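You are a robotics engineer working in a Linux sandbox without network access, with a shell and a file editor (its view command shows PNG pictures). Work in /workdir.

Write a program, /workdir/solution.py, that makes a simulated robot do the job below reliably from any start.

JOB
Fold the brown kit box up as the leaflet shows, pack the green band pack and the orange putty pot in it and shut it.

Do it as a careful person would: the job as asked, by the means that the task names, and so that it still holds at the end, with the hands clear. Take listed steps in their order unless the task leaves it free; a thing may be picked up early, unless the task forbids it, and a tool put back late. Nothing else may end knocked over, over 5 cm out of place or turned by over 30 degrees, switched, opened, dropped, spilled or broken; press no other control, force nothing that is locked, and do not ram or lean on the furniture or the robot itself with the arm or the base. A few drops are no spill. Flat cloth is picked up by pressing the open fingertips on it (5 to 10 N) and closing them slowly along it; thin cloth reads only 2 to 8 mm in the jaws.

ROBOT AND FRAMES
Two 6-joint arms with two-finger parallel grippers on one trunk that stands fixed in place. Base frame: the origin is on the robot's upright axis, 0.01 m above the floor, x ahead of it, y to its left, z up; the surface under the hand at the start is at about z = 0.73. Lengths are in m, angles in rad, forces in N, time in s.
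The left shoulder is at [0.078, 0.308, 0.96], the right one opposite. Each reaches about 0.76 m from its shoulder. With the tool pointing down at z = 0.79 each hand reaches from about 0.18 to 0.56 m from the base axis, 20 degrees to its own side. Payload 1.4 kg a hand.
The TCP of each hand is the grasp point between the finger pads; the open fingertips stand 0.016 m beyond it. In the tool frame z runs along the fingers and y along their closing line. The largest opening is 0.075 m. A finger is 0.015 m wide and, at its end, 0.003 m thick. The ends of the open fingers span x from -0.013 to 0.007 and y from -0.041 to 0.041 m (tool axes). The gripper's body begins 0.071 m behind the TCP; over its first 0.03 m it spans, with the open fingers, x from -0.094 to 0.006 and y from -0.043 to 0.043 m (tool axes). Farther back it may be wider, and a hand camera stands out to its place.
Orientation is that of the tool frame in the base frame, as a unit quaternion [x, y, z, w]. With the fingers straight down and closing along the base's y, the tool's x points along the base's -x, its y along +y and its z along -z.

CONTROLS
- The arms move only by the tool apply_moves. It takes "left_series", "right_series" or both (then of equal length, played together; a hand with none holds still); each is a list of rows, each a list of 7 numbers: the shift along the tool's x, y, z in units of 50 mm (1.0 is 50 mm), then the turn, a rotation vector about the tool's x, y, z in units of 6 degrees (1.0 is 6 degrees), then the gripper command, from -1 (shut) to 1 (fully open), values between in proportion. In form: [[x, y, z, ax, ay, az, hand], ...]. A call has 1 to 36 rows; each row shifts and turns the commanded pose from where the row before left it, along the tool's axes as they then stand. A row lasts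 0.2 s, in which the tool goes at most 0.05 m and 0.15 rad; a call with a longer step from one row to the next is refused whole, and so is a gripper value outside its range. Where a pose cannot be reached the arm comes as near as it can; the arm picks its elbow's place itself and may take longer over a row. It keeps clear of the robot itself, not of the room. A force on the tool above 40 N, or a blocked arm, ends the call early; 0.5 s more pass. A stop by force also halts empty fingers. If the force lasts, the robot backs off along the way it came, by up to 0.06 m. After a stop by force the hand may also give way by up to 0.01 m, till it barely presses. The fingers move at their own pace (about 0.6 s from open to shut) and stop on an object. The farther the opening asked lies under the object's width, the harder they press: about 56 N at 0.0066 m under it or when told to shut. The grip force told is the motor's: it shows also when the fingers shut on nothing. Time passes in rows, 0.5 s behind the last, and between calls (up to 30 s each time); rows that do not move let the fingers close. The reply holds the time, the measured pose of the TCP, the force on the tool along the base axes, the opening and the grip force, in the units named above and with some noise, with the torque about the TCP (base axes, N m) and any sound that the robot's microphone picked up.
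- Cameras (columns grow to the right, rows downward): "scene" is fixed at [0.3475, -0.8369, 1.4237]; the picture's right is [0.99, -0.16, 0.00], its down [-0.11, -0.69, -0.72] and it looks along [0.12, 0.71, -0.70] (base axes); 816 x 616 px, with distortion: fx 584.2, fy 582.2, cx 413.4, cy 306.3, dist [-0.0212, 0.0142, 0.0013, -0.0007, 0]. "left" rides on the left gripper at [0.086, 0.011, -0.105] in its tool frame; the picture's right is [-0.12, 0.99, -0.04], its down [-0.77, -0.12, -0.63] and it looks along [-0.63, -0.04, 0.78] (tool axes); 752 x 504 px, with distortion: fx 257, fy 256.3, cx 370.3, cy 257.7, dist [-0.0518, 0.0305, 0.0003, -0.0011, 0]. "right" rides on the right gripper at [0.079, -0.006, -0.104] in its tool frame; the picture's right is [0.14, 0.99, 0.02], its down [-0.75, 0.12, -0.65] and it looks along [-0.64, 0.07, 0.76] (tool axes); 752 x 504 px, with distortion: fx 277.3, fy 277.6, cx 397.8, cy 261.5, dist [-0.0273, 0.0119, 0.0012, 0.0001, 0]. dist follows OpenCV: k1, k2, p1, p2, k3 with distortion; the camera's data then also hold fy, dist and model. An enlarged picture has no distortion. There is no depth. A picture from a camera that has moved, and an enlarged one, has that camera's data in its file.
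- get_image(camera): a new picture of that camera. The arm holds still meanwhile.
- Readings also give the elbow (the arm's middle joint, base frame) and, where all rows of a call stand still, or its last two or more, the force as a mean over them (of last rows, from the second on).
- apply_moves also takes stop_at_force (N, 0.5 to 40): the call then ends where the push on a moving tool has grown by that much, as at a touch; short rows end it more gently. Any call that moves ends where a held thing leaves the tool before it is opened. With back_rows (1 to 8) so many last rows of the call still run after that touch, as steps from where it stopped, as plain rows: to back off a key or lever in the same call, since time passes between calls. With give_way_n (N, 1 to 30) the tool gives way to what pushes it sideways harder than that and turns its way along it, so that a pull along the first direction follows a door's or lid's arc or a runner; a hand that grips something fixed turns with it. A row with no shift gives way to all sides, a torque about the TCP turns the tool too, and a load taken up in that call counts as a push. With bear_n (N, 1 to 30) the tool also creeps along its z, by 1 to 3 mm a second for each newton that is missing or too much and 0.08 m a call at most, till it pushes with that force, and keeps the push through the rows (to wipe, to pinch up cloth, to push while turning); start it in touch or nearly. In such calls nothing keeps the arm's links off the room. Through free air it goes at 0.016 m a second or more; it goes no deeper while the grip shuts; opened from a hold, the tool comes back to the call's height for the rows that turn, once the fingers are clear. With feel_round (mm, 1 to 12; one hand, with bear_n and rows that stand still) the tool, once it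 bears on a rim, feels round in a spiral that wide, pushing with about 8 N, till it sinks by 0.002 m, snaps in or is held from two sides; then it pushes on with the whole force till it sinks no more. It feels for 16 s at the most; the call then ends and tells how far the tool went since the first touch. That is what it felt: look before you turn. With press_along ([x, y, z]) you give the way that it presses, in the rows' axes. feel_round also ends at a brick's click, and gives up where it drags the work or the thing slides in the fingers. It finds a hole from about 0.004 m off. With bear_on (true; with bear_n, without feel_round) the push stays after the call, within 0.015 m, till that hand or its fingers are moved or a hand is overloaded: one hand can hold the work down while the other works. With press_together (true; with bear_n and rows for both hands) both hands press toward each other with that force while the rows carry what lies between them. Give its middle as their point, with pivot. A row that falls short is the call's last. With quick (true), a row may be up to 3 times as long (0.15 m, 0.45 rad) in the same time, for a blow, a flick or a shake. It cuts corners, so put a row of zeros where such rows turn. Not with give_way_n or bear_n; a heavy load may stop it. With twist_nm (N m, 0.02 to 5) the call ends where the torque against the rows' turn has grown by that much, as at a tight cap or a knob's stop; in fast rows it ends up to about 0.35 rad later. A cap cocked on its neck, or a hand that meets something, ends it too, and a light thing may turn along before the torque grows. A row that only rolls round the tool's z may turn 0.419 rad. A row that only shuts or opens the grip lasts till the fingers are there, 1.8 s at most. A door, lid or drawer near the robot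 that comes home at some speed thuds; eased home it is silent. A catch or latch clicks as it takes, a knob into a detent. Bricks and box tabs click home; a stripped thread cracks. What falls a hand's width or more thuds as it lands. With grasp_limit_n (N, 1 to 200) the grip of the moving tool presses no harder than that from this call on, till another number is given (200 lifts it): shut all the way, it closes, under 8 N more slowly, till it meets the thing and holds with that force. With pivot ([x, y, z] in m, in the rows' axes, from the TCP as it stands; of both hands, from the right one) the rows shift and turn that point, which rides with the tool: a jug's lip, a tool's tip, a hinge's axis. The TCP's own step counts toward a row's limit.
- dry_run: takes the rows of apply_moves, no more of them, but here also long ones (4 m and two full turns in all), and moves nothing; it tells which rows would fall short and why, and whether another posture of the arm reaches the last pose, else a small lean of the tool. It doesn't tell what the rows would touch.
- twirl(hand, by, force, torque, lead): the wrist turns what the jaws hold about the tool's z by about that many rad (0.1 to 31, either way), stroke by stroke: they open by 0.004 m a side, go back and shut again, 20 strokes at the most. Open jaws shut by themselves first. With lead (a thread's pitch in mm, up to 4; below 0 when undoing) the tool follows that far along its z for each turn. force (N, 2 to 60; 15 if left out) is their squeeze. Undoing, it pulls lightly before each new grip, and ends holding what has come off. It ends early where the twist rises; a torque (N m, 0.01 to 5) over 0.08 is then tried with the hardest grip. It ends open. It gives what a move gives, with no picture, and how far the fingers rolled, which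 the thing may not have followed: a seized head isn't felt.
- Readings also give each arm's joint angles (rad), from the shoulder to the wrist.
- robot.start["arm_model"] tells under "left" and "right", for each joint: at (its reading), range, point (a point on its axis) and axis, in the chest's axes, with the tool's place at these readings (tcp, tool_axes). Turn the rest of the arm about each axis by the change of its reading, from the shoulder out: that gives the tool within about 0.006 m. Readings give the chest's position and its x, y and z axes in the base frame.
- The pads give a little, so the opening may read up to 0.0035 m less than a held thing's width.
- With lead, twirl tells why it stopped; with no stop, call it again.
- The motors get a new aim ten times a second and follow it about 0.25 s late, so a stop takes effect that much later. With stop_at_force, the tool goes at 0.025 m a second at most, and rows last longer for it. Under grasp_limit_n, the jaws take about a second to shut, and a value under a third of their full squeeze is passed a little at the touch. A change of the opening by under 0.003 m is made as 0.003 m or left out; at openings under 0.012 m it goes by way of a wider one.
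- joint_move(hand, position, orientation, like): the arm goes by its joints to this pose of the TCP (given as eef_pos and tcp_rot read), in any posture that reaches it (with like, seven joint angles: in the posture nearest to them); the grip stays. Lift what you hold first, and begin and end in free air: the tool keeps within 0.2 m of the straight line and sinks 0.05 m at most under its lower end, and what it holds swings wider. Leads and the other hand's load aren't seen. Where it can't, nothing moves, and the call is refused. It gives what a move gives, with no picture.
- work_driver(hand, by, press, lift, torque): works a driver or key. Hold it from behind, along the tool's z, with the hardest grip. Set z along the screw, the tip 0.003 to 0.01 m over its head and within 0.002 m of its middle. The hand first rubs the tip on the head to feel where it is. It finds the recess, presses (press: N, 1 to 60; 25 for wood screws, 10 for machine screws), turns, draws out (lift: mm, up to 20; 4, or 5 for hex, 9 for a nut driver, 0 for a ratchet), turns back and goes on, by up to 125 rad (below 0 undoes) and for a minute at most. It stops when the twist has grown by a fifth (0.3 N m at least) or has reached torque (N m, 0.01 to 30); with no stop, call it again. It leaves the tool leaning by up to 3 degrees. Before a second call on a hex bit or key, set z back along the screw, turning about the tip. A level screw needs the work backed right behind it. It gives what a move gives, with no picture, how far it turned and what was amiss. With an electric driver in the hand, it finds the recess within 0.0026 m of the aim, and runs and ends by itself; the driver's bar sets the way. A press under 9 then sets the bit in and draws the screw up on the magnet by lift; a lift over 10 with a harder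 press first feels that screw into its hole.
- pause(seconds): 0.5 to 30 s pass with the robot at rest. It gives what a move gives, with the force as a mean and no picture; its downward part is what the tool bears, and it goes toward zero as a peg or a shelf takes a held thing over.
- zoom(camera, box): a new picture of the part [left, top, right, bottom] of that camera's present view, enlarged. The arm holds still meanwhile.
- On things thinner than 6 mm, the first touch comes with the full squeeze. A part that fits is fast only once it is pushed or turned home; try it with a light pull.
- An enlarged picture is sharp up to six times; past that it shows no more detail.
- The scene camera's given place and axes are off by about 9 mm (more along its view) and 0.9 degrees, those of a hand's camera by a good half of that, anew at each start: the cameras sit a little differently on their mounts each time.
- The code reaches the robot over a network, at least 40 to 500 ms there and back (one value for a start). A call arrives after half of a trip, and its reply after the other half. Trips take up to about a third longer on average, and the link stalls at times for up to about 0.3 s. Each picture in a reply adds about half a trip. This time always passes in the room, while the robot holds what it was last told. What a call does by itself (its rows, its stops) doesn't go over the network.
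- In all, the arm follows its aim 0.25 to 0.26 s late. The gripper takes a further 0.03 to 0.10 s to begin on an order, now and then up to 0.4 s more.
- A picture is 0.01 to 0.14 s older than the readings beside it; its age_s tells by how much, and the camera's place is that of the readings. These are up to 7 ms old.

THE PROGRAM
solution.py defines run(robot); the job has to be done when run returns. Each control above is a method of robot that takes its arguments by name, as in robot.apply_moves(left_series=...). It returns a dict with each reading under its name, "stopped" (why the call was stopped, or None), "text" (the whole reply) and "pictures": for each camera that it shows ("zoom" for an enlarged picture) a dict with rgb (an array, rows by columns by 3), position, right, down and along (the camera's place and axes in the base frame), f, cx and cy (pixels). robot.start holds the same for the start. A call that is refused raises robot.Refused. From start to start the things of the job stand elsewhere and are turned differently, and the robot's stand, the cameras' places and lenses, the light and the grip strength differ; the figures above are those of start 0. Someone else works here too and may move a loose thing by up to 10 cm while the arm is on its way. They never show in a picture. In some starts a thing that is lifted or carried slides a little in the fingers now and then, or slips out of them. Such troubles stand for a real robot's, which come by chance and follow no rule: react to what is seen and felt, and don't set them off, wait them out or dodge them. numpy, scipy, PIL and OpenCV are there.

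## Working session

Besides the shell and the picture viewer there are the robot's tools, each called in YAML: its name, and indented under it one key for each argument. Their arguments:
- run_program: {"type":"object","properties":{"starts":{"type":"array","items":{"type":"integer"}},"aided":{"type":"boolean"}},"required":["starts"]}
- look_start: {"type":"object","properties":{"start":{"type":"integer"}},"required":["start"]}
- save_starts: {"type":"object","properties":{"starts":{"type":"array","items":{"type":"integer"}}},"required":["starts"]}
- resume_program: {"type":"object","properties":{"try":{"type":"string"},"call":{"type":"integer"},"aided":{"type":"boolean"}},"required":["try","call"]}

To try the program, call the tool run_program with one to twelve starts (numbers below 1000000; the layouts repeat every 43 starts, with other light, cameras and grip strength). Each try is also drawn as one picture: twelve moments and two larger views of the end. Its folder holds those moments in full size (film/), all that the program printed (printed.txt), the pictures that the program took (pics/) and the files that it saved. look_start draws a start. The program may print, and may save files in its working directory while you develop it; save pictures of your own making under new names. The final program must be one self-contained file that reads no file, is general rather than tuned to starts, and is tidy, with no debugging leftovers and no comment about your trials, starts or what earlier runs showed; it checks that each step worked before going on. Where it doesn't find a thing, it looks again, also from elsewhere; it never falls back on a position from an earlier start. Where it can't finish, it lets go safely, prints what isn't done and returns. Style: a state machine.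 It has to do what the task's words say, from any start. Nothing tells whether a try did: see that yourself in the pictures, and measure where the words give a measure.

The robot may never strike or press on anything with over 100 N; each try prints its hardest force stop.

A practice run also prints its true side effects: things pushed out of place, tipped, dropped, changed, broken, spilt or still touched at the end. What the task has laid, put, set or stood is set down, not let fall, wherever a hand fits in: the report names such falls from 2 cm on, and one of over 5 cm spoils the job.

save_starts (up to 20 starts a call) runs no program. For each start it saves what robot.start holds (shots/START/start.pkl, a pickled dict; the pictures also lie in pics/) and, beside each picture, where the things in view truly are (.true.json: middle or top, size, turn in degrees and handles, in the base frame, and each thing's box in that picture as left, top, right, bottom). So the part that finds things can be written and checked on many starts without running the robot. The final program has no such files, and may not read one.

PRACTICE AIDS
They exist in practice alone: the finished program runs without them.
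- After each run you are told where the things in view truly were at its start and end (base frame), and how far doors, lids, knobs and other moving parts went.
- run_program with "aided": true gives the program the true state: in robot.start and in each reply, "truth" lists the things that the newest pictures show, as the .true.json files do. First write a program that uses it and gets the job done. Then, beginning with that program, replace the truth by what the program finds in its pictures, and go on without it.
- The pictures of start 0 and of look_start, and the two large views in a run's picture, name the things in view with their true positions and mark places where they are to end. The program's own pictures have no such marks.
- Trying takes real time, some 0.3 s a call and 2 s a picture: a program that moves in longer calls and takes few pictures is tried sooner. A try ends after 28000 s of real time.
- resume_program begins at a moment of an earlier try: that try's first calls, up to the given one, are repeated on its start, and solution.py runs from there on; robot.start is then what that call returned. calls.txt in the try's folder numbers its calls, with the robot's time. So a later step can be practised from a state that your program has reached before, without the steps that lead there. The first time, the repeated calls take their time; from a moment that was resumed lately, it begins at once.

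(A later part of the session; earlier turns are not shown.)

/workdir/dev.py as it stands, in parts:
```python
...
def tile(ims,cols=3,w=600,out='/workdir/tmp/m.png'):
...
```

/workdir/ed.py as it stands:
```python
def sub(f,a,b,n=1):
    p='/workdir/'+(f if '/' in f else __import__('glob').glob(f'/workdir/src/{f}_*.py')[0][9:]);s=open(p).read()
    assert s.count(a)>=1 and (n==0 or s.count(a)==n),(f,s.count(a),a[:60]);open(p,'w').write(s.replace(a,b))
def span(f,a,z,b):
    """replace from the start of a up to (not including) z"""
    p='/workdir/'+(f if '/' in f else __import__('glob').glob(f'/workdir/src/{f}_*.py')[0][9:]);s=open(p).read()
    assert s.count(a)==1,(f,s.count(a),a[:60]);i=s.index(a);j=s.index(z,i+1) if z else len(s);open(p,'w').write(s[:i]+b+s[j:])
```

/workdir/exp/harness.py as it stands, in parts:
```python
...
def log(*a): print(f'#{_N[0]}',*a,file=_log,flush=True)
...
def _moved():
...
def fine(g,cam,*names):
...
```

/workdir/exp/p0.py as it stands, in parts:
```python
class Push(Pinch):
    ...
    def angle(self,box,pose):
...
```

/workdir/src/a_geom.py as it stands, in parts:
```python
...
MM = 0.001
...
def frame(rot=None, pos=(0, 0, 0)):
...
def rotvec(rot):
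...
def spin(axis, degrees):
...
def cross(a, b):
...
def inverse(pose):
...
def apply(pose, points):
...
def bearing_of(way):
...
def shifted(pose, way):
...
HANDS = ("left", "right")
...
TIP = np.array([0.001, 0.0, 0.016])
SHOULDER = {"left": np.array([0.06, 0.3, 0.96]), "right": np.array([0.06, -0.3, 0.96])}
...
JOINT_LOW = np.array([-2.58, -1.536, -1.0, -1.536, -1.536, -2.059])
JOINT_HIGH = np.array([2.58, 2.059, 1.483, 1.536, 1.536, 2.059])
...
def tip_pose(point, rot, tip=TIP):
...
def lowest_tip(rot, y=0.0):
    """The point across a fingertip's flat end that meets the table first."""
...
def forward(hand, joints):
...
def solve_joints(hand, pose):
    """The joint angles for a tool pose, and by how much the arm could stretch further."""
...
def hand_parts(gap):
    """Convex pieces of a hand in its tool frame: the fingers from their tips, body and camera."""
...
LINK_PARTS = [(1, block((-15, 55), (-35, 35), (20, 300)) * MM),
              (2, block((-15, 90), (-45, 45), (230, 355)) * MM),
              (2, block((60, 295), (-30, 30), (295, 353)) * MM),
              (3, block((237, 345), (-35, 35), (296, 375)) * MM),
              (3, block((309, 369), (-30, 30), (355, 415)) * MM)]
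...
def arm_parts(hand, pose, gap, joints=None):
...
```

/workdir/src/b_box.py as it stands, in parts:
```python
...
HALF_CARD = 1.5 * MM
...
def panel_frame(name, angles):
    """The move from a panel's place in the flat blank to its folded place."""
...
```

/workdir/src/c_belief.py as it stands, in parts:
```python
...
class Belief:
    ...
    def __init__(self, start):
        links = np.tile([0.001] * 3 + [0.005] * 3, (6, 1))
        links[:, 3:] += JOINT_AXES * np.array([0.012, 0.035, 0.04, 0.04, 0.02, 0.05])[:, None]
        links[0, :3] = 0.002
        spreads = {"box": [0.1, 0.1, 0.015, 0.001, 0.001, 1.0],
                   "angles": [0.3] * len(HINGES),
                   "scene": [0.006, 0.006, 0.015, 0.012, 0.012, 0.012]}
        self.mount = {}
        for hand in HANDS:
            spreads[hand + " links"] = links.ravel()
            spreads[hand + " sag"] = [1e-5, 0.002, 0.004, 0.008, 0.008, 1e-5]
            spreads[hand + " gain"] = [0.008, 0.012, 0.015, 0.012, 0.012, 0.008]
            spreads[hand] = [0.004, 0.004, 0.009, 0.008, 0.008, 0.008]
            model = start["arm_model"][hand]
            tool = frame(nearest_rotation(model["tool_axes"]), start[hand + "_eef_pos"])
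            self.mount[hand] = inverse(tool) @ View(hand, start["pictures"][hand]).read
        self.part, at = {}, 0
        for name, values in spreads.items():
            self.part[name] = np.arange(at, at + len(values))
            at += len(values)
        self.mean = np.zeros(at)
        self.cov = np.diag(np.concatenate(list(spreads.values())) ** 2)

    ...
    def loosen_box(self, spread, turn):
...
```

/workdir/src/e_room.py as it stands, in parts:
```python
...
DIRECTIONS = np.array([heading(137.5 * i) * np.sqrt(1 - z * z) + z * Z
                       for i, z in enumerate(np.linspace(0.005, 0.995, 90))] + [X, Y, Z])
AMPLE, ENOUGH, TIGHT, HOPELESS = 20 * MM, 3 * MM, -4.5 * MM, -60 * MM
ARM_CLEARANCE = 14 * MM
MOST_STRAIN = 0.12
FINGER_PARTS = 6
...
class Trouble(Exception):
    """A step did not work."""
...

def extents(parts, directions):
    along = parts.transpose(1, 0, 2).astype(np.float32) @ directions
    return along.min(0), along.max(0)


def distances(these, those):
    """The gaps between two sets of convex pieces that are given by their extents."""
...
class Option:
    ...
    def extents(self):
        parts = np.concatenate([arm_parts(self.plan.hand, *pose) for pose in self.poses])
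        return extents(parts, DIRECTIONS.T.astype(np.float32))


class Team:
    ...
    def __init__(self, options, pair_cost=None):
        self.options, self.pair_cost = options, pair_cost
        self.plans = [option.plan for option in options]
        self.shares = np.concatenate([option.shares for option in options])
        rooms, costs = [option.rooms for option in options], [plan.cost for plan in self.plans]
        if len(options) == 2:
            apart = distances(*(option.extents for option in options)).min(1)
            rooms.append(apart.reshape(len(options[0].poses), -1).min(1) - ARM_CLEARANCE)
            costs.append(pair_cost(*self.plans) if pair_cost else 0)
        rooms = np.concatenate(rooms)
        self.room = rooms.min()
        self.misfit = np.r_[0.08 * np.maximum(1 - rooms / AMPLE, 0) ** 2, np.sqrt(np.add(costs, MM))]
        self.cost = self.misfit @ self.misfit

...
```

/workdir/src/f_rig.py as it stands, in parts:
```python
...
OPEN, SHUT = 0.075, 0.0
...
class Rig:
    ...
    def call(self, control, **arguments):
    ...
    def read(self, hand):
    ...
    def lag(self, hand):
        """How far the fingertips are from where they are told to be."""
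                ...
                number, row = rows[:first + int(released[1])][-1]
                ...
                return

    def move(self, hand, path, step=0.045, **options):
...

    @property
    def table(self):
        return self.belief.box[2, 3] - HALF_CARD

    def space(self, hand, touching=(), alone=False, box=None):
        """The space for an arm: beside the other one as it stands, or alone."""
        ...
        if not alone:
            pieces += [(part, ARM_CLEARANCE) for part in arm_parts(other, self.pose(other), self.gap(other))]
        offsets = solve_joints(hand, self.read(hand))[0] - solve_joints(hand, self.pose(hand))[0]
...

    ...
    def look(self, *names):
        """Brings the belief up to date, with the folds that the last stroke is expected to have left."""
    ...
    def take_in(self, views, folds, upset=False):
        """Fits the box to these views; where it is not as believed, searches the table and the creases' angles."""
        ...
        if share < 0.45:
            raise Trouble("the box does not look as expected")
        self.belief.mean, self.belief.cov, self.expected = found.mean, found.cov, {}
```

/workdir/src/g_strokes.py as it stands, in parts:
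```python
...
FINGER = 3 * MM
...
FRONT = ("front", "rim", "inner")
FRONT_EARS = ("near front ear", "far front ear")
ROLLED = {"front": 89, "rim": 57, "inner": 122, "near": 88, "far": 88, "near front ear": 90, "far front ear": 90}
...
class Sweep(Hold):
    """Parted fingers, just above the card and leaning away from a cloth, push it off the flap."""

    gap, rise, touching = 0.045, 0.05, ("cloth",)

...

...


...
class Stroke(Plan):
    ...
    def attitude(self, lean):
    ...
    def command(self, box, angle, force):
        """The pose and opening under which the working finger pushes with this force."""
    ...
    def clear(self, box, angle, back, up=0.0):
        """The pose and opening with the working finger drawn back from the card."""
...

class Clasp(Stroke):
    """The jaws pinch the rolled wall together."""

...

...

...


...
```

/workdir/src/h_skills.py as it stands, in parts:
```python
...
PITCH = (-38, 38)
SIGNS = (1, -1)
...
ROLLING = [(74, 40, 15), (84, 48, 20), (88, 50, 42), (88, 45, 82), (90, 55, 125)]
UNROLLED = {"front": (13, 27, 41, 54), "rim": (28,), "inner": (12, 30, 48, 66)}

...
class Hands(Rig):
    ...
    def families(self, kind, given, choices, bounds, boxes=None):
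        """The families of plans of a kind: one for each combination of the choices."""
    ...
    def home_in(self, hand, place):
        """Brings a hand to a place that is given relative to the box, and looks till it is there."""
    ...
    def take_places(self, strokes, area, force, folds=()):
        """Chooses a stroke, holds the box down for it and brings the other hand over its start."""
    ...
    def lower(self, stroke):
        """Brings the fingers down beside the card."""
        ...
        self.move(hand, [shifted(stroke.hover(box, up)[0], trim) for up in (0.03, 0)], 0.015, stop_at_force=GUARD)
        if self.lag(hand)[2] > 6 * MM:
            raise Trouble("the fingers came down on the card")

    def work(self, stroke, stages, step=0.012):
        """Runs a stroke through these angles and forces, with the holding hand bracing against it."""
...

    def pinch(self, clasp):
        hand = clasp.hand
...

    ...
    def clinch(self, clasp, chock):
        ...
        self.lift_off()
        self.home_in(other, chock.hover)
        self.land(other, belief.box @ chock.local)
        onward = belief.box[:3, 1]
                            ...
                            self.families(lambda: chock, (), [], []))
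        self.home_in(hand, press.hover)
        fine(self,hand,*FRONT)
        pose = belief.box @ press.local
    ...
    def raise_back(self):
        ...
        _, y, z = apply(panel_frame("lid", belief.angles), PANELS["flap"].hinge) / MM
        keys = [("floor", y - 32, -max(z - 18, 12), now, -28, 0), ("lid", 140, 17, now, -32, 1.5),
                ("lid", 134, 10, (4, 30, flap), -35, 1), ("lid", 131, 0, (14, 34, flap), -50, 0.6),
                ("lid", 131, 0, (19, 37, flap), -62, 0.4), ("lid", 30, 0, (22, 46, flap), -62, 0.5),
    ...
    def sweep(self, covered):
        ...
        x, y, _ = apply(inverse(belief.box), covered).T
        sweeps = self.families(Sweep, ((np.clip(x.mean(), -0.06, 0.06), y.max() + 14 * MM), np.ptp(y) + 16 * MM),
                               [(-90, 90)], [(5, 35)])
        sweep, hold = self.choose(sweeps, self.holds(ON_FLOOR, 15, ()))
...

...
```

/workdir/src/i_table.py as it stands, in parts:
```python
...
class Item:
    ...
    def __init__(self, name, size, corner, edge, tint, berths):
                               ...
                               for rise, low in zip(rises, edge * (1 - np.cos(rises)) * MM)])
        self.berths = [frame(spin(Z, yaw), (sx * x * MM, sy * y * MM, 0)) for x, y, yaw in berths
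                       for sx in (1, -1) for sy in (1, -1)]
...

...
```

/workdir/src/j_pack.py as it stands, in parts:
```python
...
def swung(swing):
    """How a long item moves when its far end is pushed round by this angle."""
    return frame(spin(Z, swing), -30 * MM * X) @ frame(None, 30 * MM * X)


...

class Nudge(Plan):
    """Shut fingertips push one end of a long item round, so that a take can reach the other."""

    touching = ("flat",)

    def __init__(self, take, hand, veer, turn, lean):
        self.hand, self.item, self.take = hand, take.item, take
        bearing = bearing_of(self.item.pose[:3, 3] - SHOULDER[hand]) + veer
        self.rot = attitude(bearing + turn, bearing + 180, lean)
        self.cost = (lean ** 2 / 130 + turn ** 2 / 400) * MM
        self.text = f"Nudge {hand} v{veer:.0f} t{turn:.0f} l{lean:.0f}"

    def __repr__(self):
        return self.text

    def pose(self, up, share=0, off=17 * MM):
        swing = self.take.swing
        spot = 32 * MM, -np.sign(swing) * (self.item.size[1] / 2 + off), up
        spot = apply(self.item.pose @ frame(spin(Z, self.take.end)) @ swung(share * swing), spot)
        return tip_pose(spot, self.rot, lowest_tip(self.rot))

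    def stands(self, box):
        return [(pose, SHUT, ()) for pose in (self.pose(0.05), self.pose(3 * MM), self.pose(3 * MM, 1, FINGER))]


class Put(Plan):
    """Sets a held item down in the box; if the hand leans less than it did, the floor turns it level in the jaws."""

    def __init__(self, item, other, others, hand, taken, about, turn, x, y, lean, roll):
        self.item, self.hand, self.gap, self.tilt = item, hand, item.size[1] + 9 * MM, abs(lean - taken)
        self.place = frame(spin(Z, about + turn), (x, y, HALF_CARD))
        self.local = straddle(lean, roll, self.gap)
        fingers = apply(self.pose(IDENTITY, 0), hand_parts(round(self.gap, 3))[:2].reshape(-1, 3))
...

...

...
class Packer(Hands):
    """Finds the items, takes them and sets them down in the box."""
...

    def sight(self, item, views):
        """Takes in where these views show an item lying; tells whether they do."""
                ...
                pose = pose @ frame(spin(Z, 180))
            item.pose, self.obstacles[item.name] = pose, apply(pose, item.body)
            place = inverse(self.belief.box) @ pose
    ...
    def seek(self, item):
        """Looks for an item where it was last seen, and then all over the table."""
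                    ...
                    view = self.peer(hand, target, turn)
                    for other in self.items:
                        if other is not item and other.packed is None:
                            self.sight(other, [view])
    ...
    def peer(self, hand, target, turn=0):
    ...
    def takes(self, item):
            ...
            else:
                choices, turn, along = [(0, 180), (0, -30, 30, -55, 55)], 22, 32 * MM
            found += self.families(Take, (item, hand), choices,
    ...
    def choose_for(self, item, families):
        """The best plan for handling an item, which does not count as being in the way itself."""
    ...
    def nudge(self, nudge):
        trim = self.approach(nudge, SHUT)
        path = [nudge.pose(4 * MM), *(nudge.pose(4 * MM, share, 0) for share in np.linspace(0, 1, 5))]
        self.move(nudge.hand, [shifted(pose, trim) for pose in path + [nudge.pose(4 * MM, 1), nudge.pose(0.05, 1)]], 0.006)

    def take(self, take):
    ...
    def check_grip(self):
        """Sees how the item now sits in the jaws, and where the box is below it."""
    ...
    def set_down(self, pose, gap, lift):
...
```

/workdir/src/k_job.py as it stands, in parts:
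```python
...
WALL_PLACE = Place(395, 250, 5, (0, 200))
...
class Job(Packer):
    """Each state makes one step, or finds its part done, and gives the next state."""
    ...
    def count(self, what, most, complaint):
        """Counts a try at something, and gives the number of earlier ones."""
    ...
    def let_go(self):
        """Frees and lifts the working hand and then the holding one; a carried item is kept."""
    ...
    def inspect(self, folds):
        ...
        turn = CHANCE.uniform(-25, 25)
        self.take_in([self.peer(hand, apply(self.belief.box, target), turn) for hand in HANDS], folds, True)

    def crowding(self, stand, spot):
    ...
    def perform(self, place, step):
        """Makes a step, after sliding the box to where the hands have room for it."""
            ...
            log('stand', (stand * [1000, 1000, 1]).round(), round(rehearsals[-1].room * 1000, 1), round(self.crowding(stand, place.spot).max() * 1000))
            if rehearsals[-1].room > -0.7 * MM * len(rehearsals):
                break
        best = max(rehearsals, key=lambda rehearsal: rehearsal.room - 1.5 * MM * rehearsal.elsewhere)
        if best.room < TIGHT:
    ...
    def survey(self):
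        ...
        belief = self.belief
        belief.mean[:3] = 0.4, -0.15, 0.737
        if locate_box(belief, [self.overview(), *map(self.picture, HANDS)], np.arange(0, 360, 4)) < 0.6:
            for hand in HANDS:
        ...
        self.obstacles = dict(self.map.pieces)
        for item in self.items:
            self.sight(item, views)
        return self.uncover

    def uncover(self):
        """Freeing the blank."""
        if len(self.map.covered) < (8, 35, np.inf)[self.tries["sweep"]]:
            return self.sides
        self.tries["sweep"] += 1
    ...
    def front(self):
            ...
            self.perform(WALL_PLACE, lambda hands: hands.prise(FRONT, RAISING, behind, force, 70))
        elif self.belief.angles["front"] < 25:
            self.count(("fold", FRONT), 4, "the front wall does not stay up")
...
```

View /workdir/tmp/m.png

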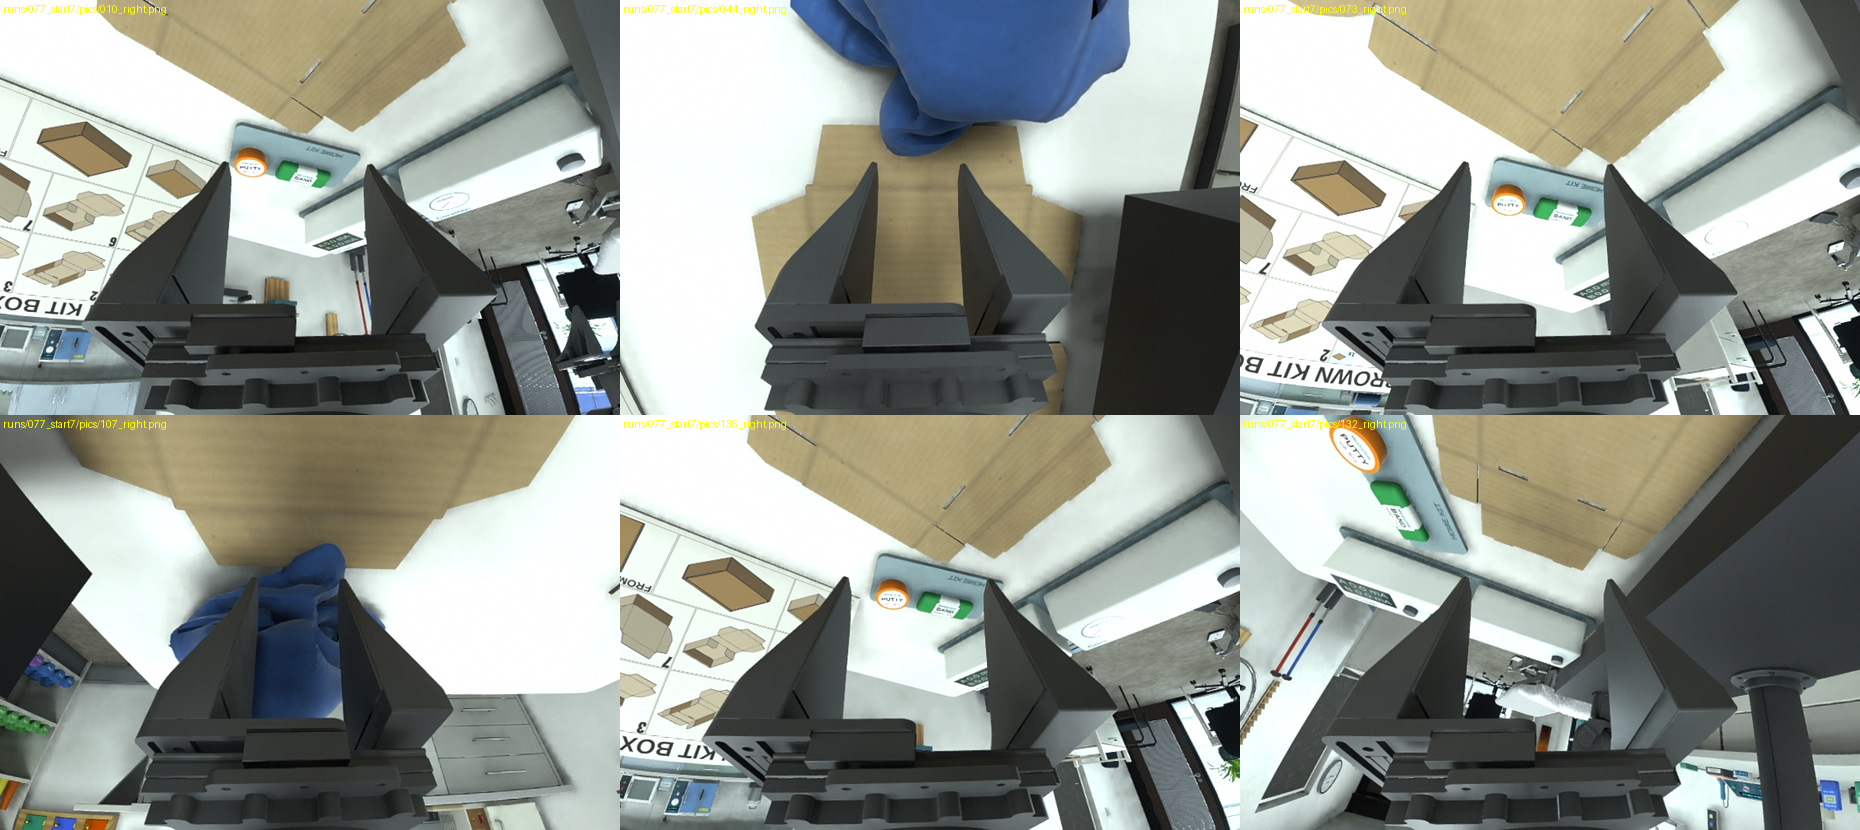

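```bash
cd /workdir && grep -c "would meet" runs/0[5-7]*/log.txt | grep -v ':0'; grep -h "would meet" runs/0[5-7]*/log.txt | cut -c1-200; ./L 077:10 435 457 -v | cut -c1-200; ./L 077:3 555 | cut -c1-150; cat runs/077_start10/pics/$(ls runs/077_start10/pics | grep json | sed -n 100p) | head -c 600
```

```text
runs/072_start1/log.txt:8
runs/077_start10/log.txt:2
#698 TEXT None ['left hand out of reach, approached as far as the arm can: row 5 (row 5: the arm would meet the other arm; short by 0.012 m and 0.0 rad)']
#699 TEXT None ['right hand out of reach, approached as far as the arm can: row 1 (row 1: the arm would meet the other arm; short by 0.006 m and 0.017 rad)']
#700 TEXT None ['left hand out of reach, approached as far as the arm can: row 4 (row 4: the arm would meet the other arm; short by 0.009 m and 0.0 rad)']
#701 TEXT None ['right hand out of reach, approached as far as the arm can: row 5 (row 5: the arm would meet the other arm; short by 0.012 m and 0.0 rad)']
#702 TEXT None ['left hand out of reach, approached as far as the arm can: row 5 (row 5: the arm would meet the other arm; short by 0.004 m and 0.0 rad)']
#703 TEXT None ['right hand out of reach, approached as far as the arm can: row 4 (row 4: the arm would meet the other arm; short by 0.003 m and 0.0 rad)']
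#706 TEXT None ['right hand out of reach, approached as far as the arm can: row 6 (row 6: the arm would meet the other arm; short by 0.01 m and 0.052 rad)']
#707 TEXT None ['right hand out of reach, approached as far as the arm can: row 1 (row 1: the arm would meet the other arm; short by 0.011 m and 0.07 rad)']
#454 TEXT None ['left hand out of reach, approached as far as the arm can: row 8 (row 8: the arm would meet the other arm; short by 0.002 m and 0.105 rad)']
#456 TEXT None ['right hand out of reach, approached as far as the arm can: row 7 (row 7: the arm would meet the other arm; short by 0.007 m and 0.0 rad)']
/workdir/runs/077_start10
#436 t955.9 left tip [9.2 75 30.9] lag [5.2 -2.9 -0.7] F [0.1 1.4 -1.9] gap 14.8 11.7 tilt [-11.1 1.7]
#437 A front=90 rim=44 inner=120 near=87 far=87 nfe=90 ffe=90
#440 fit r 0.71 [406 -152] -0 d [-5 -7 4] 0 rim=57/52
#443 fit r 0.67 [406 -153] -1 d [-5 -8 2] -1 tilt1 
#451 t972.9 right tip [-35.5 61.2 -3.9] lag [-1 1.5 3.7] F [-0.4 -2.1 6.7] gap 0.0 39.5 tilt [-15.8 -40.4]
#452 t976.1 right tip [-44.1 68.8 -7.1] lag [4.4 20.8 26.8] F [2 -1.7 11.9] gap 0.0 39.9 tilt [-14.4 -38.1]
#453 roomiest 4.0 24 Hold left [-50 75] lean [-14 17] x [0.5 0.8] Hold right [-41 60] lean [-16 -40] x [-0.9 0.3]
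#454 TEXT None ['left hand out of reach, approached as far as the arm can: row 8 (row 8: the arm would meet the other arm; short by 0.002 m and 0.105 rad)']
#454 TROUBLE a move was cut short
#456 TEXT None ['right hand out of reach, approached as far as the arm can: row 7 (row 7: the arm would meet the other arm; short by 0.007 m and 0.0 rad)']
/workdir/runs/077_start3
#562 fit r 0.80 d [-12 1 1] 1 rim=89/84 inner=89/95 lid=16/16 CK
#562 stand [381 -7 4] -0.6 0
#562 Poke right lid at0 f-1 p-3 s-0.2 g0 Clamp left front at-18 f1 p-6 l3 g32
#566 fit l 0.82 d [-9 -4 0] 1 rim=89/84 inner=89/95
#571 fit r 0.64 d [-11 -6 1] 1 rim=89/84 inner=89/96
#576 A back=12 lid=39 flap=68
#579 A back=88 lid=18
#583 fit lr 0.77 d [-9 -5 1] 0 rim=89/83 inner=89/97 back=38/40 lid=20/18 CK CK
#586 item orang 0.94 [661 -4 755] 0 [671 -5 767] -156.0 0
#586 item green 0.67 [621 87 755] 112 [636 85 764] -70.0 0
#588 item green 0.5 [620 86 756] 110 [636 85 764] -70.0 0
#588 item orang 0.97 [660 -6 755] 0 [671 -5 767] -156.0 0
#588 Take left orang e-27 s0 t-4 l49 r1 a-1 g75
#588 Put left 28,-3 y1 l35 r0 [43.6 69.1 3.7]
#590 item orang 0.92 [661 -4 755] 0 [671 -5 767] -156.0 0 CK603
#603 roomiest 5.9 15 Put left 37,-5 y-20 l28 r1 [26.2 63.6 12.7]
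#605 in hand 0.44 [10.8 -0.9 -2.7] [0.5 -6.4 0.1]
#605 fit l 0.68 d [-10 -5 1] 0 rim=89/83 inner=89/97
#610 item orang 1.0 [417 -9 748] 0 [426 -5 760] -141.0 0
#612 item green 0.72 [621 84 755] 111 [636 85 764] -70.0 0
#612 Take left green e180 s55 t1 l33 r-0 a-3 g68
#612 Put left -36,-5 y-97 l35 r-1 [27.2 17.2 5.2]
#612 Nudge left v20 t8 l43
#614 item green 1.0 [623 80 755] 112 [636 85 764] -70.0 0 CK622
#624 item green 1.0 [660 106 755] 148 [672 107 764] -33.0 0
#624 Take left green e180 s0 t15 l39 r1 a0 g75
#624 Put left -36,-2 y-98 l35 r-1 [27 23.5 5.4]
#626 item green 1.0 [660 108 755] 148 [672 107 764] -33.0 0 CK636
#636 roomiest 5.2 6 Put left -36,-2 y-97 l35 r-1 [27.6 23.4 5.3]
#638 in hand 0.67 [-3.4 3.5 -4.3] [-0.8 11 -2.8]
#639 fit l 0.72 d [-9 -5 1] 1 rim=89/83 inner=89/97
#644 item green 0.89 [394 15 748] 64 [404 20 757] -116.0 0 CK
#644 roomiest 18.1 1 Grip right near at0 f1 p0 g0
#648 fit r 0.71 d [-9 -3 1] 1 rim=89/83 inner=89/97
#652 fit rs 0.76 d [-10 -2 1] 0 rim=89/83 inner=89/97
#652 Poke right lid at-0 f-1 p2 s-0.1 g75
#652 Poke left lid at-0 f-1 p1 s-0.1 g0
#655 fit r 0.70 d [-10 -2 1] 0 rim=89/83 inner=89/97
#658 fit l 0.69 d [-9 -5 1] 0 rim=89/83 inner=89/97 back=96/90 lid=45/53
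#660 fit l 0.68 d [-9 -4 1] 0 rim=89/83 inner=89/97 back=97/90 lid=44/53
#663 fit l 0.81 d [-9 -3 1] 0 rim=89/83 inner=89/97
#666 fit l 0.77 d [-10 -4 1] 0 rim=89/83 inner=89/97
#668 [-2.4 -0.1 -0.2] [-0.6 -0.1 -3.4]
#669 A back=90 lid=62 flap=76
#670 [-2.2 -0.5 0] [0.4 0.6 -2.7]
#671 A back=85 lid=69 flap=109
#672 [-1.9 -3.8 1.2] [-0.2 2.2 0.4]
#673 A back=88 lid=76 flap=110
#675 A back=86 lid=79 flap=93
#677 A back=88 lid=93 flap=87
#680 fit lr 0.85 d [-9 -2 1] 0 rim=89/83 inner=89/97 back=90/88 lid=89/94 flap=93~7/86 CK CK

{"position": [0.3305, -0.1199, 0.9584], "right": [-0.7545, 0.655, -0.043], "down": [0.2494, 0.3466, 0.9043], "along": [0.6072, 0.6715, -0.4247], "f": 258.7, "cx": 380.8, "cy": 257.6, "fy": 259.3, "dist": [-0.0541, 0.0238, 0.0007, 0.0003, 0], "model": "radial", "age_s": 0.111}
```

```bash
cd /workdir && cat > exp/meet.py <<'E'
VERB=0
def main(robot):
    g=Job(robot);rng=np.random.default_rng(1);D=DIRECTIONS.T.astype(np.float32)
    def rows(poses,a,gap):
        out=[]
        for p in poses:
            w=inverse(a)@p;out.append([float(v) for v in(*(w[:3,3]/.05),*(np.degrees(rotvec(w[:3,:3]))/6),2*gap/OPEN-1)]);a=p
        return out
    def ok(h,p):
        q,s=solve_joints(h,p);return s>.01 and (q>JOINT_LOW+.08).all() and (q<JOINT_HIGH-.08).all()
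    g.move('left',[SHUT]*4)
    for k in range(7):
        while True:
            R=tip_pose((.42,-.08,.9),attitude(rng.uniform(-60,150),rng.uniform(-150,-60),rng.uniform(0,42)))
            if ok('right',R): break
        a,b=solve_joints('right',g.command['right'])[0],solve_joints('right',R)[0]
        g.move('right',[SHUT]+[forward('right',a+(b-a)*s) for s in np.linspace(.1,1,10)]);R=g.read('right')
        ER=extents(arm_parts('right',R,0.),D);n=0
        while n<14:
            rot=attitude(rng.uniform(-150,60),rng.uniform(60,200),rng.uniform(0,35));tip=apply(R,TIP)+rng.uniform((-.07,-.02,-.03),(.07,.02,.07))
            path=[tip_pose(tip+s*Y,rot) for s in np.arange(.3,-.03,-.003)]
            M=[distances(extents(arm_parts('left',p,0.),D),ER) for p in path];d=np.array([m.min() for m in M])
            if d.min()>-.005 or d[0]<.07: continue
            e=np.argmax(d<-.005);s=e-33
            if s<0 or not all(ok('left',p) for p in (path[0],path[s],path[e])): continue
            n+=1;t=robot.dry_run(left_series=rows([path[0]]+path[s:e+1],g.command['left'],0))['text']
            m=re.search(r'row (\d+): the arm would meet the other',t)
            if k==0 and n<3: log(t[:400])
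            if m and int(m[1])>2:
                i=s+int(m[1])-2;log('meet',round(d[i]*1000),*np.unravel_index(M[i].argmin(),M[i].shape),m[1])
            else: log('other',round(d[s]*1000),*np.unravel_index(M[e].argmin(),M[e].shape),t[:120].replace('\n',' '))
E
./mk exp/meet.py
```

```text
(no output)
```

run_program:
  starts: [3]
  aided: true

```text
start 3: the program ran to its end; ended at 61 s after 106 calls; force stops 0; side effects: none; picture: runs/078_start3/film.png
truly, at the start (base frame, m): brown kit box middle [0.425, -0.093, 0.746], turned 150.0 degrees; green band pack middle [0.636, 0.085, 0.764], turned -70.0 degrees; brown kit box inside top [0.425, -0.095, 0.748], turned 150.0 degrees; orange putty pot middle [0.671, -0.005, 0.767], turned -156.0 degrees; suction unit middle [0.417, 0.237, 0.803], turned -178.0 degrees; brown kit box right front ear middle [0.377, 0.059, 0.746], turned to -0.0 degrees (shut 90.0, open 0.0); brown kit box right back ear middle [0.269, -0.128, 0.746], turned to 0.0 degrees (shut 90.0, open 0.0); brown kit box back wall middle [0.371, -0.187, 0.746], turned to -0.0 degrees (shut 90.0, open 0.0); brown kit box right lid wing middle [0.225, -0.226, 0.746], turned to 0.0 degrees (shut 90.0, open 0.0); brown kit box right side middle [0.323, -0.035, 0.746], turned to 0.0 degrees (shut 90.0, open 0.0); brown kit box lid middle [0.32, -0.277, 0.746], turned to -0.0 degrees (shut 90.0, open 0.0); green plug middle [0.315, 0.321, 0.762], turned 92.0 degrees; brown kit box wall top middle [0.494, 0.026, 0.746], turned to -0.0 degrees (shut 90.0, open 0.0); brown kit box front wall middle [0.479, 0.0, 0.746], turned to -0.0 degrees (shut 90.0, open 0.0); brown kit box inner wall middle [0.509, 0.052, 0.746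], turned to -0.0 degrees (shut 90.0, open 0.0); brown kit box left back ear middle [0.474, -0.245, 0.746], turned to 0.0 degrees (shut 90.0, open 0.0)
truly, at the end (base frame, m): brown kit box middle [0.425, -0.093, 0.746], turned 150.0 degrees; green band pack middle [0.636, 0.085, 0.764], turned -70.0 degrees; brown kit box inside top [0.425, -0.095, 0.748], turned 150.0 degrees; orange putty pot middle [0.671, -0.005, 0.767], turned -156.0 degrees; brown kit box back wall middle [0.371, -0.187, 0.746], turned to -0.0 degrees (shut 90.0, open 0.0); brown kit box front wall middle [0.479, 0.0, 0.746], turned to -0.0 degrees (shut 90.0, open 0.0); brown kit box right side middle [0.323, -0.035, 0.746], turned to 0.0 degrees (shut 90.0, open 0.0); brown kit box left side middle [0.528, -0.152, 0.746], turned to -0.0 degrees (shut 90.0, open 0.0); brown kit box wall top middle [0.494, 0.026, 0.746], turned to -0.0 degrees (shut 90.0, open 0.0); suction unit middle [0.417, 0.237, 0.803], turned -178.0 degrees; brown kit box right back ear middle [0.269, -0.128, 0.746], turned to 0.0 degrees (shut 90.0, open 0.0); brown kit box right front ear middle [0.377, 0.059, 0.746], turned to -0.0 degrees (shut 90.0, open 0.0); brown kit box left back ear middle [0.474, -0.245, 0.746], turned to 0.0 degrees (shut 90.0, open 0.0); brown kit box left front ear middle [0.581, -0.059, 0.746], turned to -0.0 degrees (shut 90.0, open 0.0); brown kit box inner wall middle [0.509, 0.052, 0.746], turned to -0.0 degrees (shut 90.0, open 0.0); brown kit box lid middle [0.32, -0.277, 0.746], turned to -0.0 degrees (shut 90.0, open 0.0)
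truly, parts that move: brown kit box right front ear turns from 90 (shut) to 0 (open) degrees: -0 at the start, -0 to -0 on the way, -0 at the end; brown kit box right back ear turns from 90 (shut) to 0 (open) degrees: 0 at the start, 0 to 0 on the way, 0 at the end; brown kit box back wall turns from 90 (shut) to 0 (open) degrees: -0 at the start, -0 to -0 on the way, -0 at the end; brown kit box right lid wing turns from 90 (shut) to 0 (open) degrees: 0 at the start, 0 to 0 on the way, 0 at the end; brown kit box right side turns from 90 (shut) to 0 (open) degrees: 0 at the start, 0 to 0 on the way, 0 at the end; brown kit box lid turns from 90 (shut) to 0 (open) degrees: -0 at the start, -0 to -0 on the way, -0 at the end; brown kit box wall top turns from 90 (shut) to 0 (open) degrees: -0 at the start, -0 to -0 on the way, -0 at the end; brown kit box front wall turns from 90 (shut) to 0 (open) degrees: -0 at the start, -0 to -0 on the way, -0 at the end
```

```bash
cd /workdir && grep -v ' meet -\?[0-9]' runs/078*/log.txt | cut -c1-300 | head -30; grep ' meet -\?[0-9]' runs/078*/log.txt | awk '{print $3":"$4"-"$5}' | sort -n | tr '\n' ' '
```

```text
#2 every row is in reach
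#2 other 62 4 8 every row is in reach
#2 every row is in reach
#2 other 86 17 16 every row is in reach
#2 other 82 5 8 every row is in reach
#2 other 72 5 8 every row is in reach
#2 other 56 4 8 every row is in reach
#2 other 80 4 8 every row is in reach
#2 other 88 17 17 every row is in reach
#2 other 79 8 8 every row is in reach
#2 other 90 8 8 every row is in reach
#2 other 85 17 16 every row is in reach
#2 other 67 8 8 every row is in reach
#3 other 61 2 8 every row is in reach
#3 other 93 17 16 every row is in reach
#3 other 54 8 8 every row is in reach
#3 other 96 17 17 every row is in reach
#3 other 88 0 3 every row is in reach
#3 other 85 8 8 every row is in reach
#3 other 90 8 8 every row is in reach
#3 other 85 8 8 every row is in reach
#3 other 52 11 8 every row is in reach
#3 other 93 8 8 every row is in reach
#3 other 84 8 8 every row is in reach
#3 other 77 17 16 every row is in reach
#3 other 84 8 8 every row is in reach
#3 other 87 8 8 every row is in reach
#4 other 91 17 17 every row is in reach
#4 other 103 17 17 every row is in reach
#4 other 86 8 8 every row is in reach
-8:17-17 -7:16-17 -4:17-16 -1:17-16 0:17-16 3:17-15 
```

```bash
cd /workdir && cat > tmp/e3.py <<'E'
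import sys;sys.path.insert(0,'/workdir')
from ed import *
sub('k','''        belief.mean[:3] = 0.4, -0.15, 0.737
''','')
sub('c','''        self.mean = np.zeros(at)
''','''        self.mean = np.r_[0.4, -0.15, 0.737, np.zeros(at - 3)]
''')
sub('g','''"""Parted fingers, just above the card and leaning away from a cloth, push it off the flap."""

    gap, rise, touching = 0.045,''','''"""The fingertips, just above the card and leaning away from a cloth, push it off the flap."""

    gap, rise, touching = 0.013,''')
sub('h','''sweeps = self.families(Sweep, ((np.clip(x.mean(), -0.06, 0.06), y.max() + 14 * MM), np.ptp(y) + 16 * MM),
                               [(-90, 90)], [(5, 35)])''','''start = np.clip(x[y >= np.median(y)].mean(), -0.07, 0.07), y.max() + 14 * MM
        sweeps = self.families(Sweep, (start, np.ptp(y) + 16 * MM), [(-90, 90)], [(5, 35)])''')
# arm padding
sub('e','''ARM_CLEARANCE = 14 * MM
''','''PADDING = np.repeat([7 * MM, 14 * MM], [len(hand_parts(0.0)), len(LINK_PARTS)])
''')
sub('e','''        return extents(parts, DIRECTIONS.T.astype(np.float32))''','''        low, high = extents(parts, DIRECTIONS.T.astype(np.float32))
        padding = np.tile(PADDING.astype(np.float32), len(self.poses))[:, None]
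        return low - padding, high + padding''')
sub('e','.min(1) - ARM_CLEARANCE)','.min(1))')
sub('f','''pieces += [(part, ARM_CLEARANCE) for part in arm_parts(other, self.pose(other), self.gap(other))]''','''pieces += zip(arm_parts(other, self.pose(other), self.gap(other)), 2 * PADDING)''')
sub('h','if self.lag(hand)[2] > 6 * MM:','if self.lag(hand)[2] > 10 * MM:')
sub('h','''        if self.lag(hand)[2] > 10 * MM:''','''        log('lowered', round(self.lag(hand)[2] * 1000))
        if self.lag(hand)[2] > 10 * MM:''')
# poor views in the clinch
sub('e','''def extents(parts, directions):''','''class Unseen(Trouble):
    """The pictures do not show what they should."""


def extents(parts, directions):''')
sub('f','raise Trouble("the box does not look as expected")','raise Unseen("the box does not look as expected")')
sub('h','''        self.home_in(other, chock.hover)
''','''        with contextlib.suppress(Unseen):
            self.home_in(other, chock.hover)
''')
sub('h','''        self.home_in(hand, press.hover)
''','''        with contextlib.suppress(Unseen):
            self.home_in(hand, press.hover)
''')
# raise_back lean
sub('h','''        keys = [("floor", y - 32, -max(z - 18, 12), now, -28, 0), ("lid", 140, 17, now, -32, 1.5),
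                ("lid", 134, 10, (4, 30, flap), -35, 1), ("lid"''','''        lean = np.interp(sum(now), (65, 95), (-46, -32))
        keys = [("floor", y - 32, -max(z - 18, 12), now, lean + 7, 0), ("lid", 140, 17, now, lean, 1.5),
                ("lid", 134, 10, (4, 30, flap), lean - 2, 1), ("lid"''')
sub('k','''            if rehearsals[-1].room > -0.7 * MM * len(rehearsals):''','''            if rehearsals[-1].room > (4 * rehearsals[-1].elsewhere - 0.7 * len(rehearsals)) * MM:''')
sub('k','rehearsal.room - 1.5 * MM * rehearsal.elsewhere','rehearsal.room - 2.5 * MM * rehearsal.elsewhere')
# items as obstacles
sub('i','''        self.berths = [''','''        self.bulk = self.body + 4 * MM * np.sign(self.body - self.body.mean(0))
        self.berths = [''')
sub('j','pose, apply(pose, item.body)','pose, apply(pose, item.bulk)')
sub('k','''        self.take_in([self.peer(hand, apply(self.belief.box, target), turn) for hand in HANDS], folds, True)
''','''        views = [self.peer(hand, apply(self.belief.box, target), turn) for hand in HANDS]
        self.take_in(views, folds, True)
        for item in self.loose:
            self.sight(item, views)
''')
sub('j','''    def sight(self, item, views):''','''    @property
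    def loose(self):
        return [item for item in self.items if item.packed is None]

    def sight(self, item, views):''')
sub('j','''                    for other in self.items:
                        if other is not item and other.packed is None:''','''                    for other in self.loose:
                        if other is not item:''')
sub('k','''        for item in self.items:
            if item.packed is None:
                self.seek(item)
        loose = [item for item in self.items if item.packed is None]
        if not loose:
            return self.shut
        self.count("take", 12, "the %s cannot be taken" % loose[0].name)
        steps = [functools.partial(Packer.fetch, item=item) for item in loose]''','''        for item in self.loose:
            self.seek(item)
        if not self.loose:
            return self.shut
        self.count("take", 12, "the %s cannot be taken" % self.loose[0].name)
        steps = [functools.partial(Packer.fetch, item=item) for item in self.loose]''')
# pull instead of push
sub('j','''    """How a long item moves when its far end is pushed round by this angle."""
    return frame(spin(Z, swing), -30 * MM * X) @ frame(None, 30 * MM * X)''','''    """How a long item moves when its near end is drawn round by this angle."""
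    return frame(spin(Z, swing), 62 * MM * X) @ frame(None, -62 * MM * X)''')
span('j','class Nudge(Plan):','class Put(Plan):','''class Nudge(Plan):
    """Shut fingertips feel for the top of a long item, hook behind its near end and draw it round for a take."""

    touching = ("flat",)

    def __init__(self, take, hand, veer, turn, lean):
        self.hand, self.item, self.take = hand, take.item, take
        bearing = bearing_of(self.item.pose[:3, 3] - SHOULDER[hand]) + veer
        self.rot = attitude(bearing + turn, bearing + 180, lean)
        self.berth = (9 + 7 * np.tan(np.radians(lean))) * MM
        self.cost = (lean ** 2 / 130 + turn ** 2 / 400) * MM
        self.text = f"Nudge {hand} v{veer:.0f} t{turn:.0f} l{lean:.0f}"

    def __repr__(self):
        return self.text

    def pose(self, up, aside=0, share=0):
        swing = self.take.swing
        spot = -32 * MM, np.sign(swing) * aside, self.item.size[2] + up
        spot = apply(self.item.pose @ frame(spin(Z, self.take.end)) @ swung(share * swing), spot)
        return tip_pose(spot, self.rot, lowest_tip(self.rot))

    def path(self):
        behind, low = self.item.size[1] / 2 + self.berth, -12 * MM
        return [self.pose(8 * MM), self.pose(8 * MM, behind), self.pose(low, behind),
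                *(self.pose(low, behind - 9 * MM, share) for share in (0, 0.5, 1)), self.pose(0.04, behind, 1)]

    def stands(self, box):
        return [(pose, SHUT, ()) for pose in (self.pose(0.05), *self.path())]


''')
sub('j','(0, -30, 30, -55, 55)','(0, -20, 20, -35, 35, -50, 50)')
sub('j','''        path = [nudge.pose(4 * MM), *(nudge.pose(4 * MM, share, 0) for share in np.linspace(0, 1, 5))]
        self.move(nudge.hand, [shifted(pose, trim) for pose in path + [nudge.pose(4 * MM, 1), nudge.pose(0.05, 1)]], 0.006)''','''        self.move(nudge.hand, [shifted(pose, trim) for pose in nudge.path()], 0.006)''')
# unroll
sub('g','''class Clasp(Stroke):''','''class Unroll(Stroke):
    """Shut fingers push a half-rolled wall open by its edge and press it flat; the keys' numbers stand for angles."""

    touching, gap = FRONT + FRONT_EARS, SHUT

    def __init__(self, now, hand, flip, pitch, along):
        super().__init__(list(enumerate((1, 2, 3, 3, 7))), "inner", hand, flip, pitch, along)
        self.keys, self.tip = np.array([now, (now[0] / 2, *now[1:]), (0, *now[1:]), (0, 10, 40), (0, 0, 0)]), self.outer_tip

    def angles(self, number):
        return {name: np.interp(number, range(5), key) for name, key in zip(FRONT, self.keys.T)}

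    def station(self, number):
        edge = apply(panel_frame("inner", self.angles(number)), self.base.spot(self.base.length, self.along, HALF_CARD))
        way = spin(X, np.interp(number, (2, 3, 4), (0, -25, -90))) @ Y
        return edge - 14 * MM * np.cross(X, way) - 2 * FINGER * way[1] * Y, self.upright, SHUT, way


class Clasp(Stroke):''')
sub('h','''    def pinch(self, clasp):''','''    def unroll(self, spots):
        """Opens a half-rolled wall, which would drag the ears along if it were raised as it is."""
        now = [self.belief.angles[name] for name in FRONT]
        stroke = self.take_places(self.families(Unroll, (now,), [HANDS, SIGNS], [PITCH, (-0.015, 0.015)]), spots, 20)
        self.lower(stroke)
        self.expected = UNROLLED
        self.work(stroke, stroke.stages)
        self.call("pause", seconds=4)
        fine(self,stroke.hand,*ROLLED)
        self.move(stroke.hand, [stroke.clear(self.belief.box, 4, -0.02, up) for up in (0.025, 0.08)], 0.015)
        self.belief.loosen_box(4 * MM, 2)
        self.look(stroke.hand)

    def pinch(self, clasp):''')
sub('k','''        elif self.belief.angles["front"] < 25:''','''        elif self.belief.angles["rim"] + self.belief.angles["inner"] > 72:
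            self.count(("unroll", FRONT), 5, "the front wall does not open again")
            self.perform(WALL_PLACE, lambda hands: hands.unroll(behind))
        elif self.belief.angles["front"] < 25:''')
sub('h','''UNROLLED = {"front": (13, 27, 41, 54), "rim": (28,), "inner": (12, 30, 48, 66)}''','''UNROLLED = {"front": (13, 27, 41, 54), "rim": (24,), "inner": (15, 35, 55, 73)}''')
E
python3 tmp/e3.py && ./mk exp/job.py && for p in 0,0,0 0,0,30; do PACK=$p ./F 12 10 3 5 | cut -c1-520; done
```

```text
12 cpu12 t136 n60 short0 shifts0 4 5 7 -2 -1 6 3
10 cpu12 t188 n66 short0 shifts0 7 7 2 1 -0 3
3 cpu10 t130 n57 short0 shifts0 6 3 2 3 2 3
5 cpu9 t128 n57 short0 shifts0 10 12 8 3 8 3
-- 12
stand [395 -4 3] 4.5 1;Take left green e180 s-50 t3 l51 r-1 a-3 g70;Nudge left v33 t65 l52;stand [395 -4 3] 5.1 1;Take left green e0 s0 t2 l50 r-1 a-1 g69;7.2 9 Put left 34,-4 y-68 l35 r0;stand [395 -4 3] -1.5 1;stand [395 -4 3] -1.1 1;Take left orang e-191 s0 t5 l54 r-2 a-9 g75;6.3 13 Put left -29,-11 y-3 l35 r-1;stand [395 -4 3] 3.1 1;

-- 10
stand [385 -86 3] 7.1 0;Take right orang e77 s0 t-2 l40 r1 a-2 g75;7.4 6 Put right 42,-3 y2 l28 r-0;stand [385 -86 3] 1.5 0;Take right green e180 s-50 t-1 l44 r-1 a-7 g68;Nudge right v6 t59 l57;stand [385 -86 3] 1.4 0;Take right green e0 s0 t-1 l45 r-1 a-3 g68;-0.1 17 Put right -23,17 y35 l35 r2 [ 9.9 7.3 -0.1] ['0:1 p5-near'];stand [385 -86 3] 3.0 0;

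-- 3
stand [385 -11 3] 5.6 0;Take left orang e129 s0 t-11 l51 r3 a-4 g75;2.7 14 Put left 29,-7 y1 l35 r1;stand [385 -11 3] 2.0 0;Take left green e0 s35 t2 l30 r1 a-3 g69;Nudge left v17 t-3 l37;stand [385 -11 3] 2.8 0;Take left green e0 s0 t2 l30 r0 a-2 g69;2.5 9 Put left -37,2 y-96 l32 r-1;stand [385 -11 3] 3.2 0;

-- 5
stand [385 76 3] 9.7 0;Take left orang e-11 s0 t-27 l28 r2 a-2 g75;12.1 1 Put left 41,-4 y-0 l25 r0;stand [385 76 3] 7.6 0;Take left green e0 s-35 t-2 l22 r-2 a-5 g69;Nudge left v-8 t-11 l34;stand [385 76 3] 2.8 0;Take left green e180 s0 t-0 l-3 r3 a-1 g68;7.8 4 Put left -31,7 y-94 l3 r-1;stand [385 76 3] 3.2 0;

12 cpu11 t128 n59 short0 shifts0 5 8 7 -1 -1 6 3
10 cpu9 t175 n64 short0 shifts0 7 7 6 7 8 3
3 cpu8 t129 n54 short0 shifts0 7 8 2 2 3
5 cpu9 t125 n57 short0 shifts0 10 13 8 8 7 3
-- 12
stand [395 -4 3] 5.3 1;Take left green e0 s35 t2 l39 r0 a-3 g69;Nudge left v30 t-22 l51;stand [395 -4 3] 7.6 1;Take left green e0 s0 t2 l40 r1 a-3 g69;7.1 4 Put left 34,-5 y-68 l35 r0;stand [395 -4 3] -1.0 1;stand [395 -4 3] -1.3 1;Take left orang e139 s0 t3 l54 r-3 a-8 g75;5.9 13 Put left -28,-11 y-3 l35 r-0;stand [395 -4 3] 3.1 1;

-- 10
stand [385 -86 3] 7.1 0;Take right orang e47 s0 t-2 l40 r1 a-2 g75;7.4 6 Put right 42,-3 y2 l28 r-0;stand [385 -86 3] 6.4 0;Take left green e0 s20 t6 l51 r1 a-7 g71;Nudge right v20 t65 l59;stand [385 -86 3] 7.3 0;Take left green e0 s0 t6 l51 r1 a-8 g71;8.3 9 Put left -31,-4 y-96 l35 r-0;stand [385 -86 3] 3.0 0;

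-- 3
stand [385 -11 3] 6.8 0;Take left green e0 s0 t13 l34 r2 a-0 g75;7.5 3 Put left 33,-1 y-70 l33 r0;stand [385 -11 3] 1.8 0;Take right orang e152 s0 t-1 l49 r0 a-5 g75;1.9 15 Put right -21,-18 y-9 l35 r-1;stand [385 -11 3] 3.2 0;

-- 5
stand [385 76 3] 10.1 0;Take left orang e-41 s0 t4 l27 r-1 a-1 g75;12.9 1 Put left 41,-3 y-0 l25 r0;stand [385 76 3] 7.8 0;Take left green e180 s20 t2 l22 r2 a-1 g69;Nudge left v21 t-5 l25;stand [385 76 3] 7.8 0;Take left green e0 s0 t2 l22 r1 a-0 g69;7.3 3 Put left -31,-6 y-96 l20 r-1;stand [385 76 3] 3.2 0;
```

```bash
cd /workdir && cat > exp/pull.py <<'E'
VERB=0
def main(robot):
    g=Job(robot);s=g.survey
    while s!=g.sides: s=s();log(s.__name__,len(g.map.covered))
    if g.tries['sweep']:
        g.peer('right',apply(g.belief.box,(0,-.3,0)));log(*_moved(),_T.get('blue shorts',{}).get('corners'));return
    it=g.items[0]
    for _ in range(4):
        g.seek(it)
        try:
            take=g.choose_for(it,g.takes(it))
            if take.swing: g.nudge(g.choose_for(it,g.families(Nudge,(take,),[HANDS*2],[(-40,40),(-90,90),(15,60)])))
            else: g.take(take);g.check_grip();g.set_down(take.pose(0),take.gap,.05);break
        except Trouble as t: log('TROUBLE',t);g.let_go()
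E
./mk exp/pull.py
```

```text
(no output)
```

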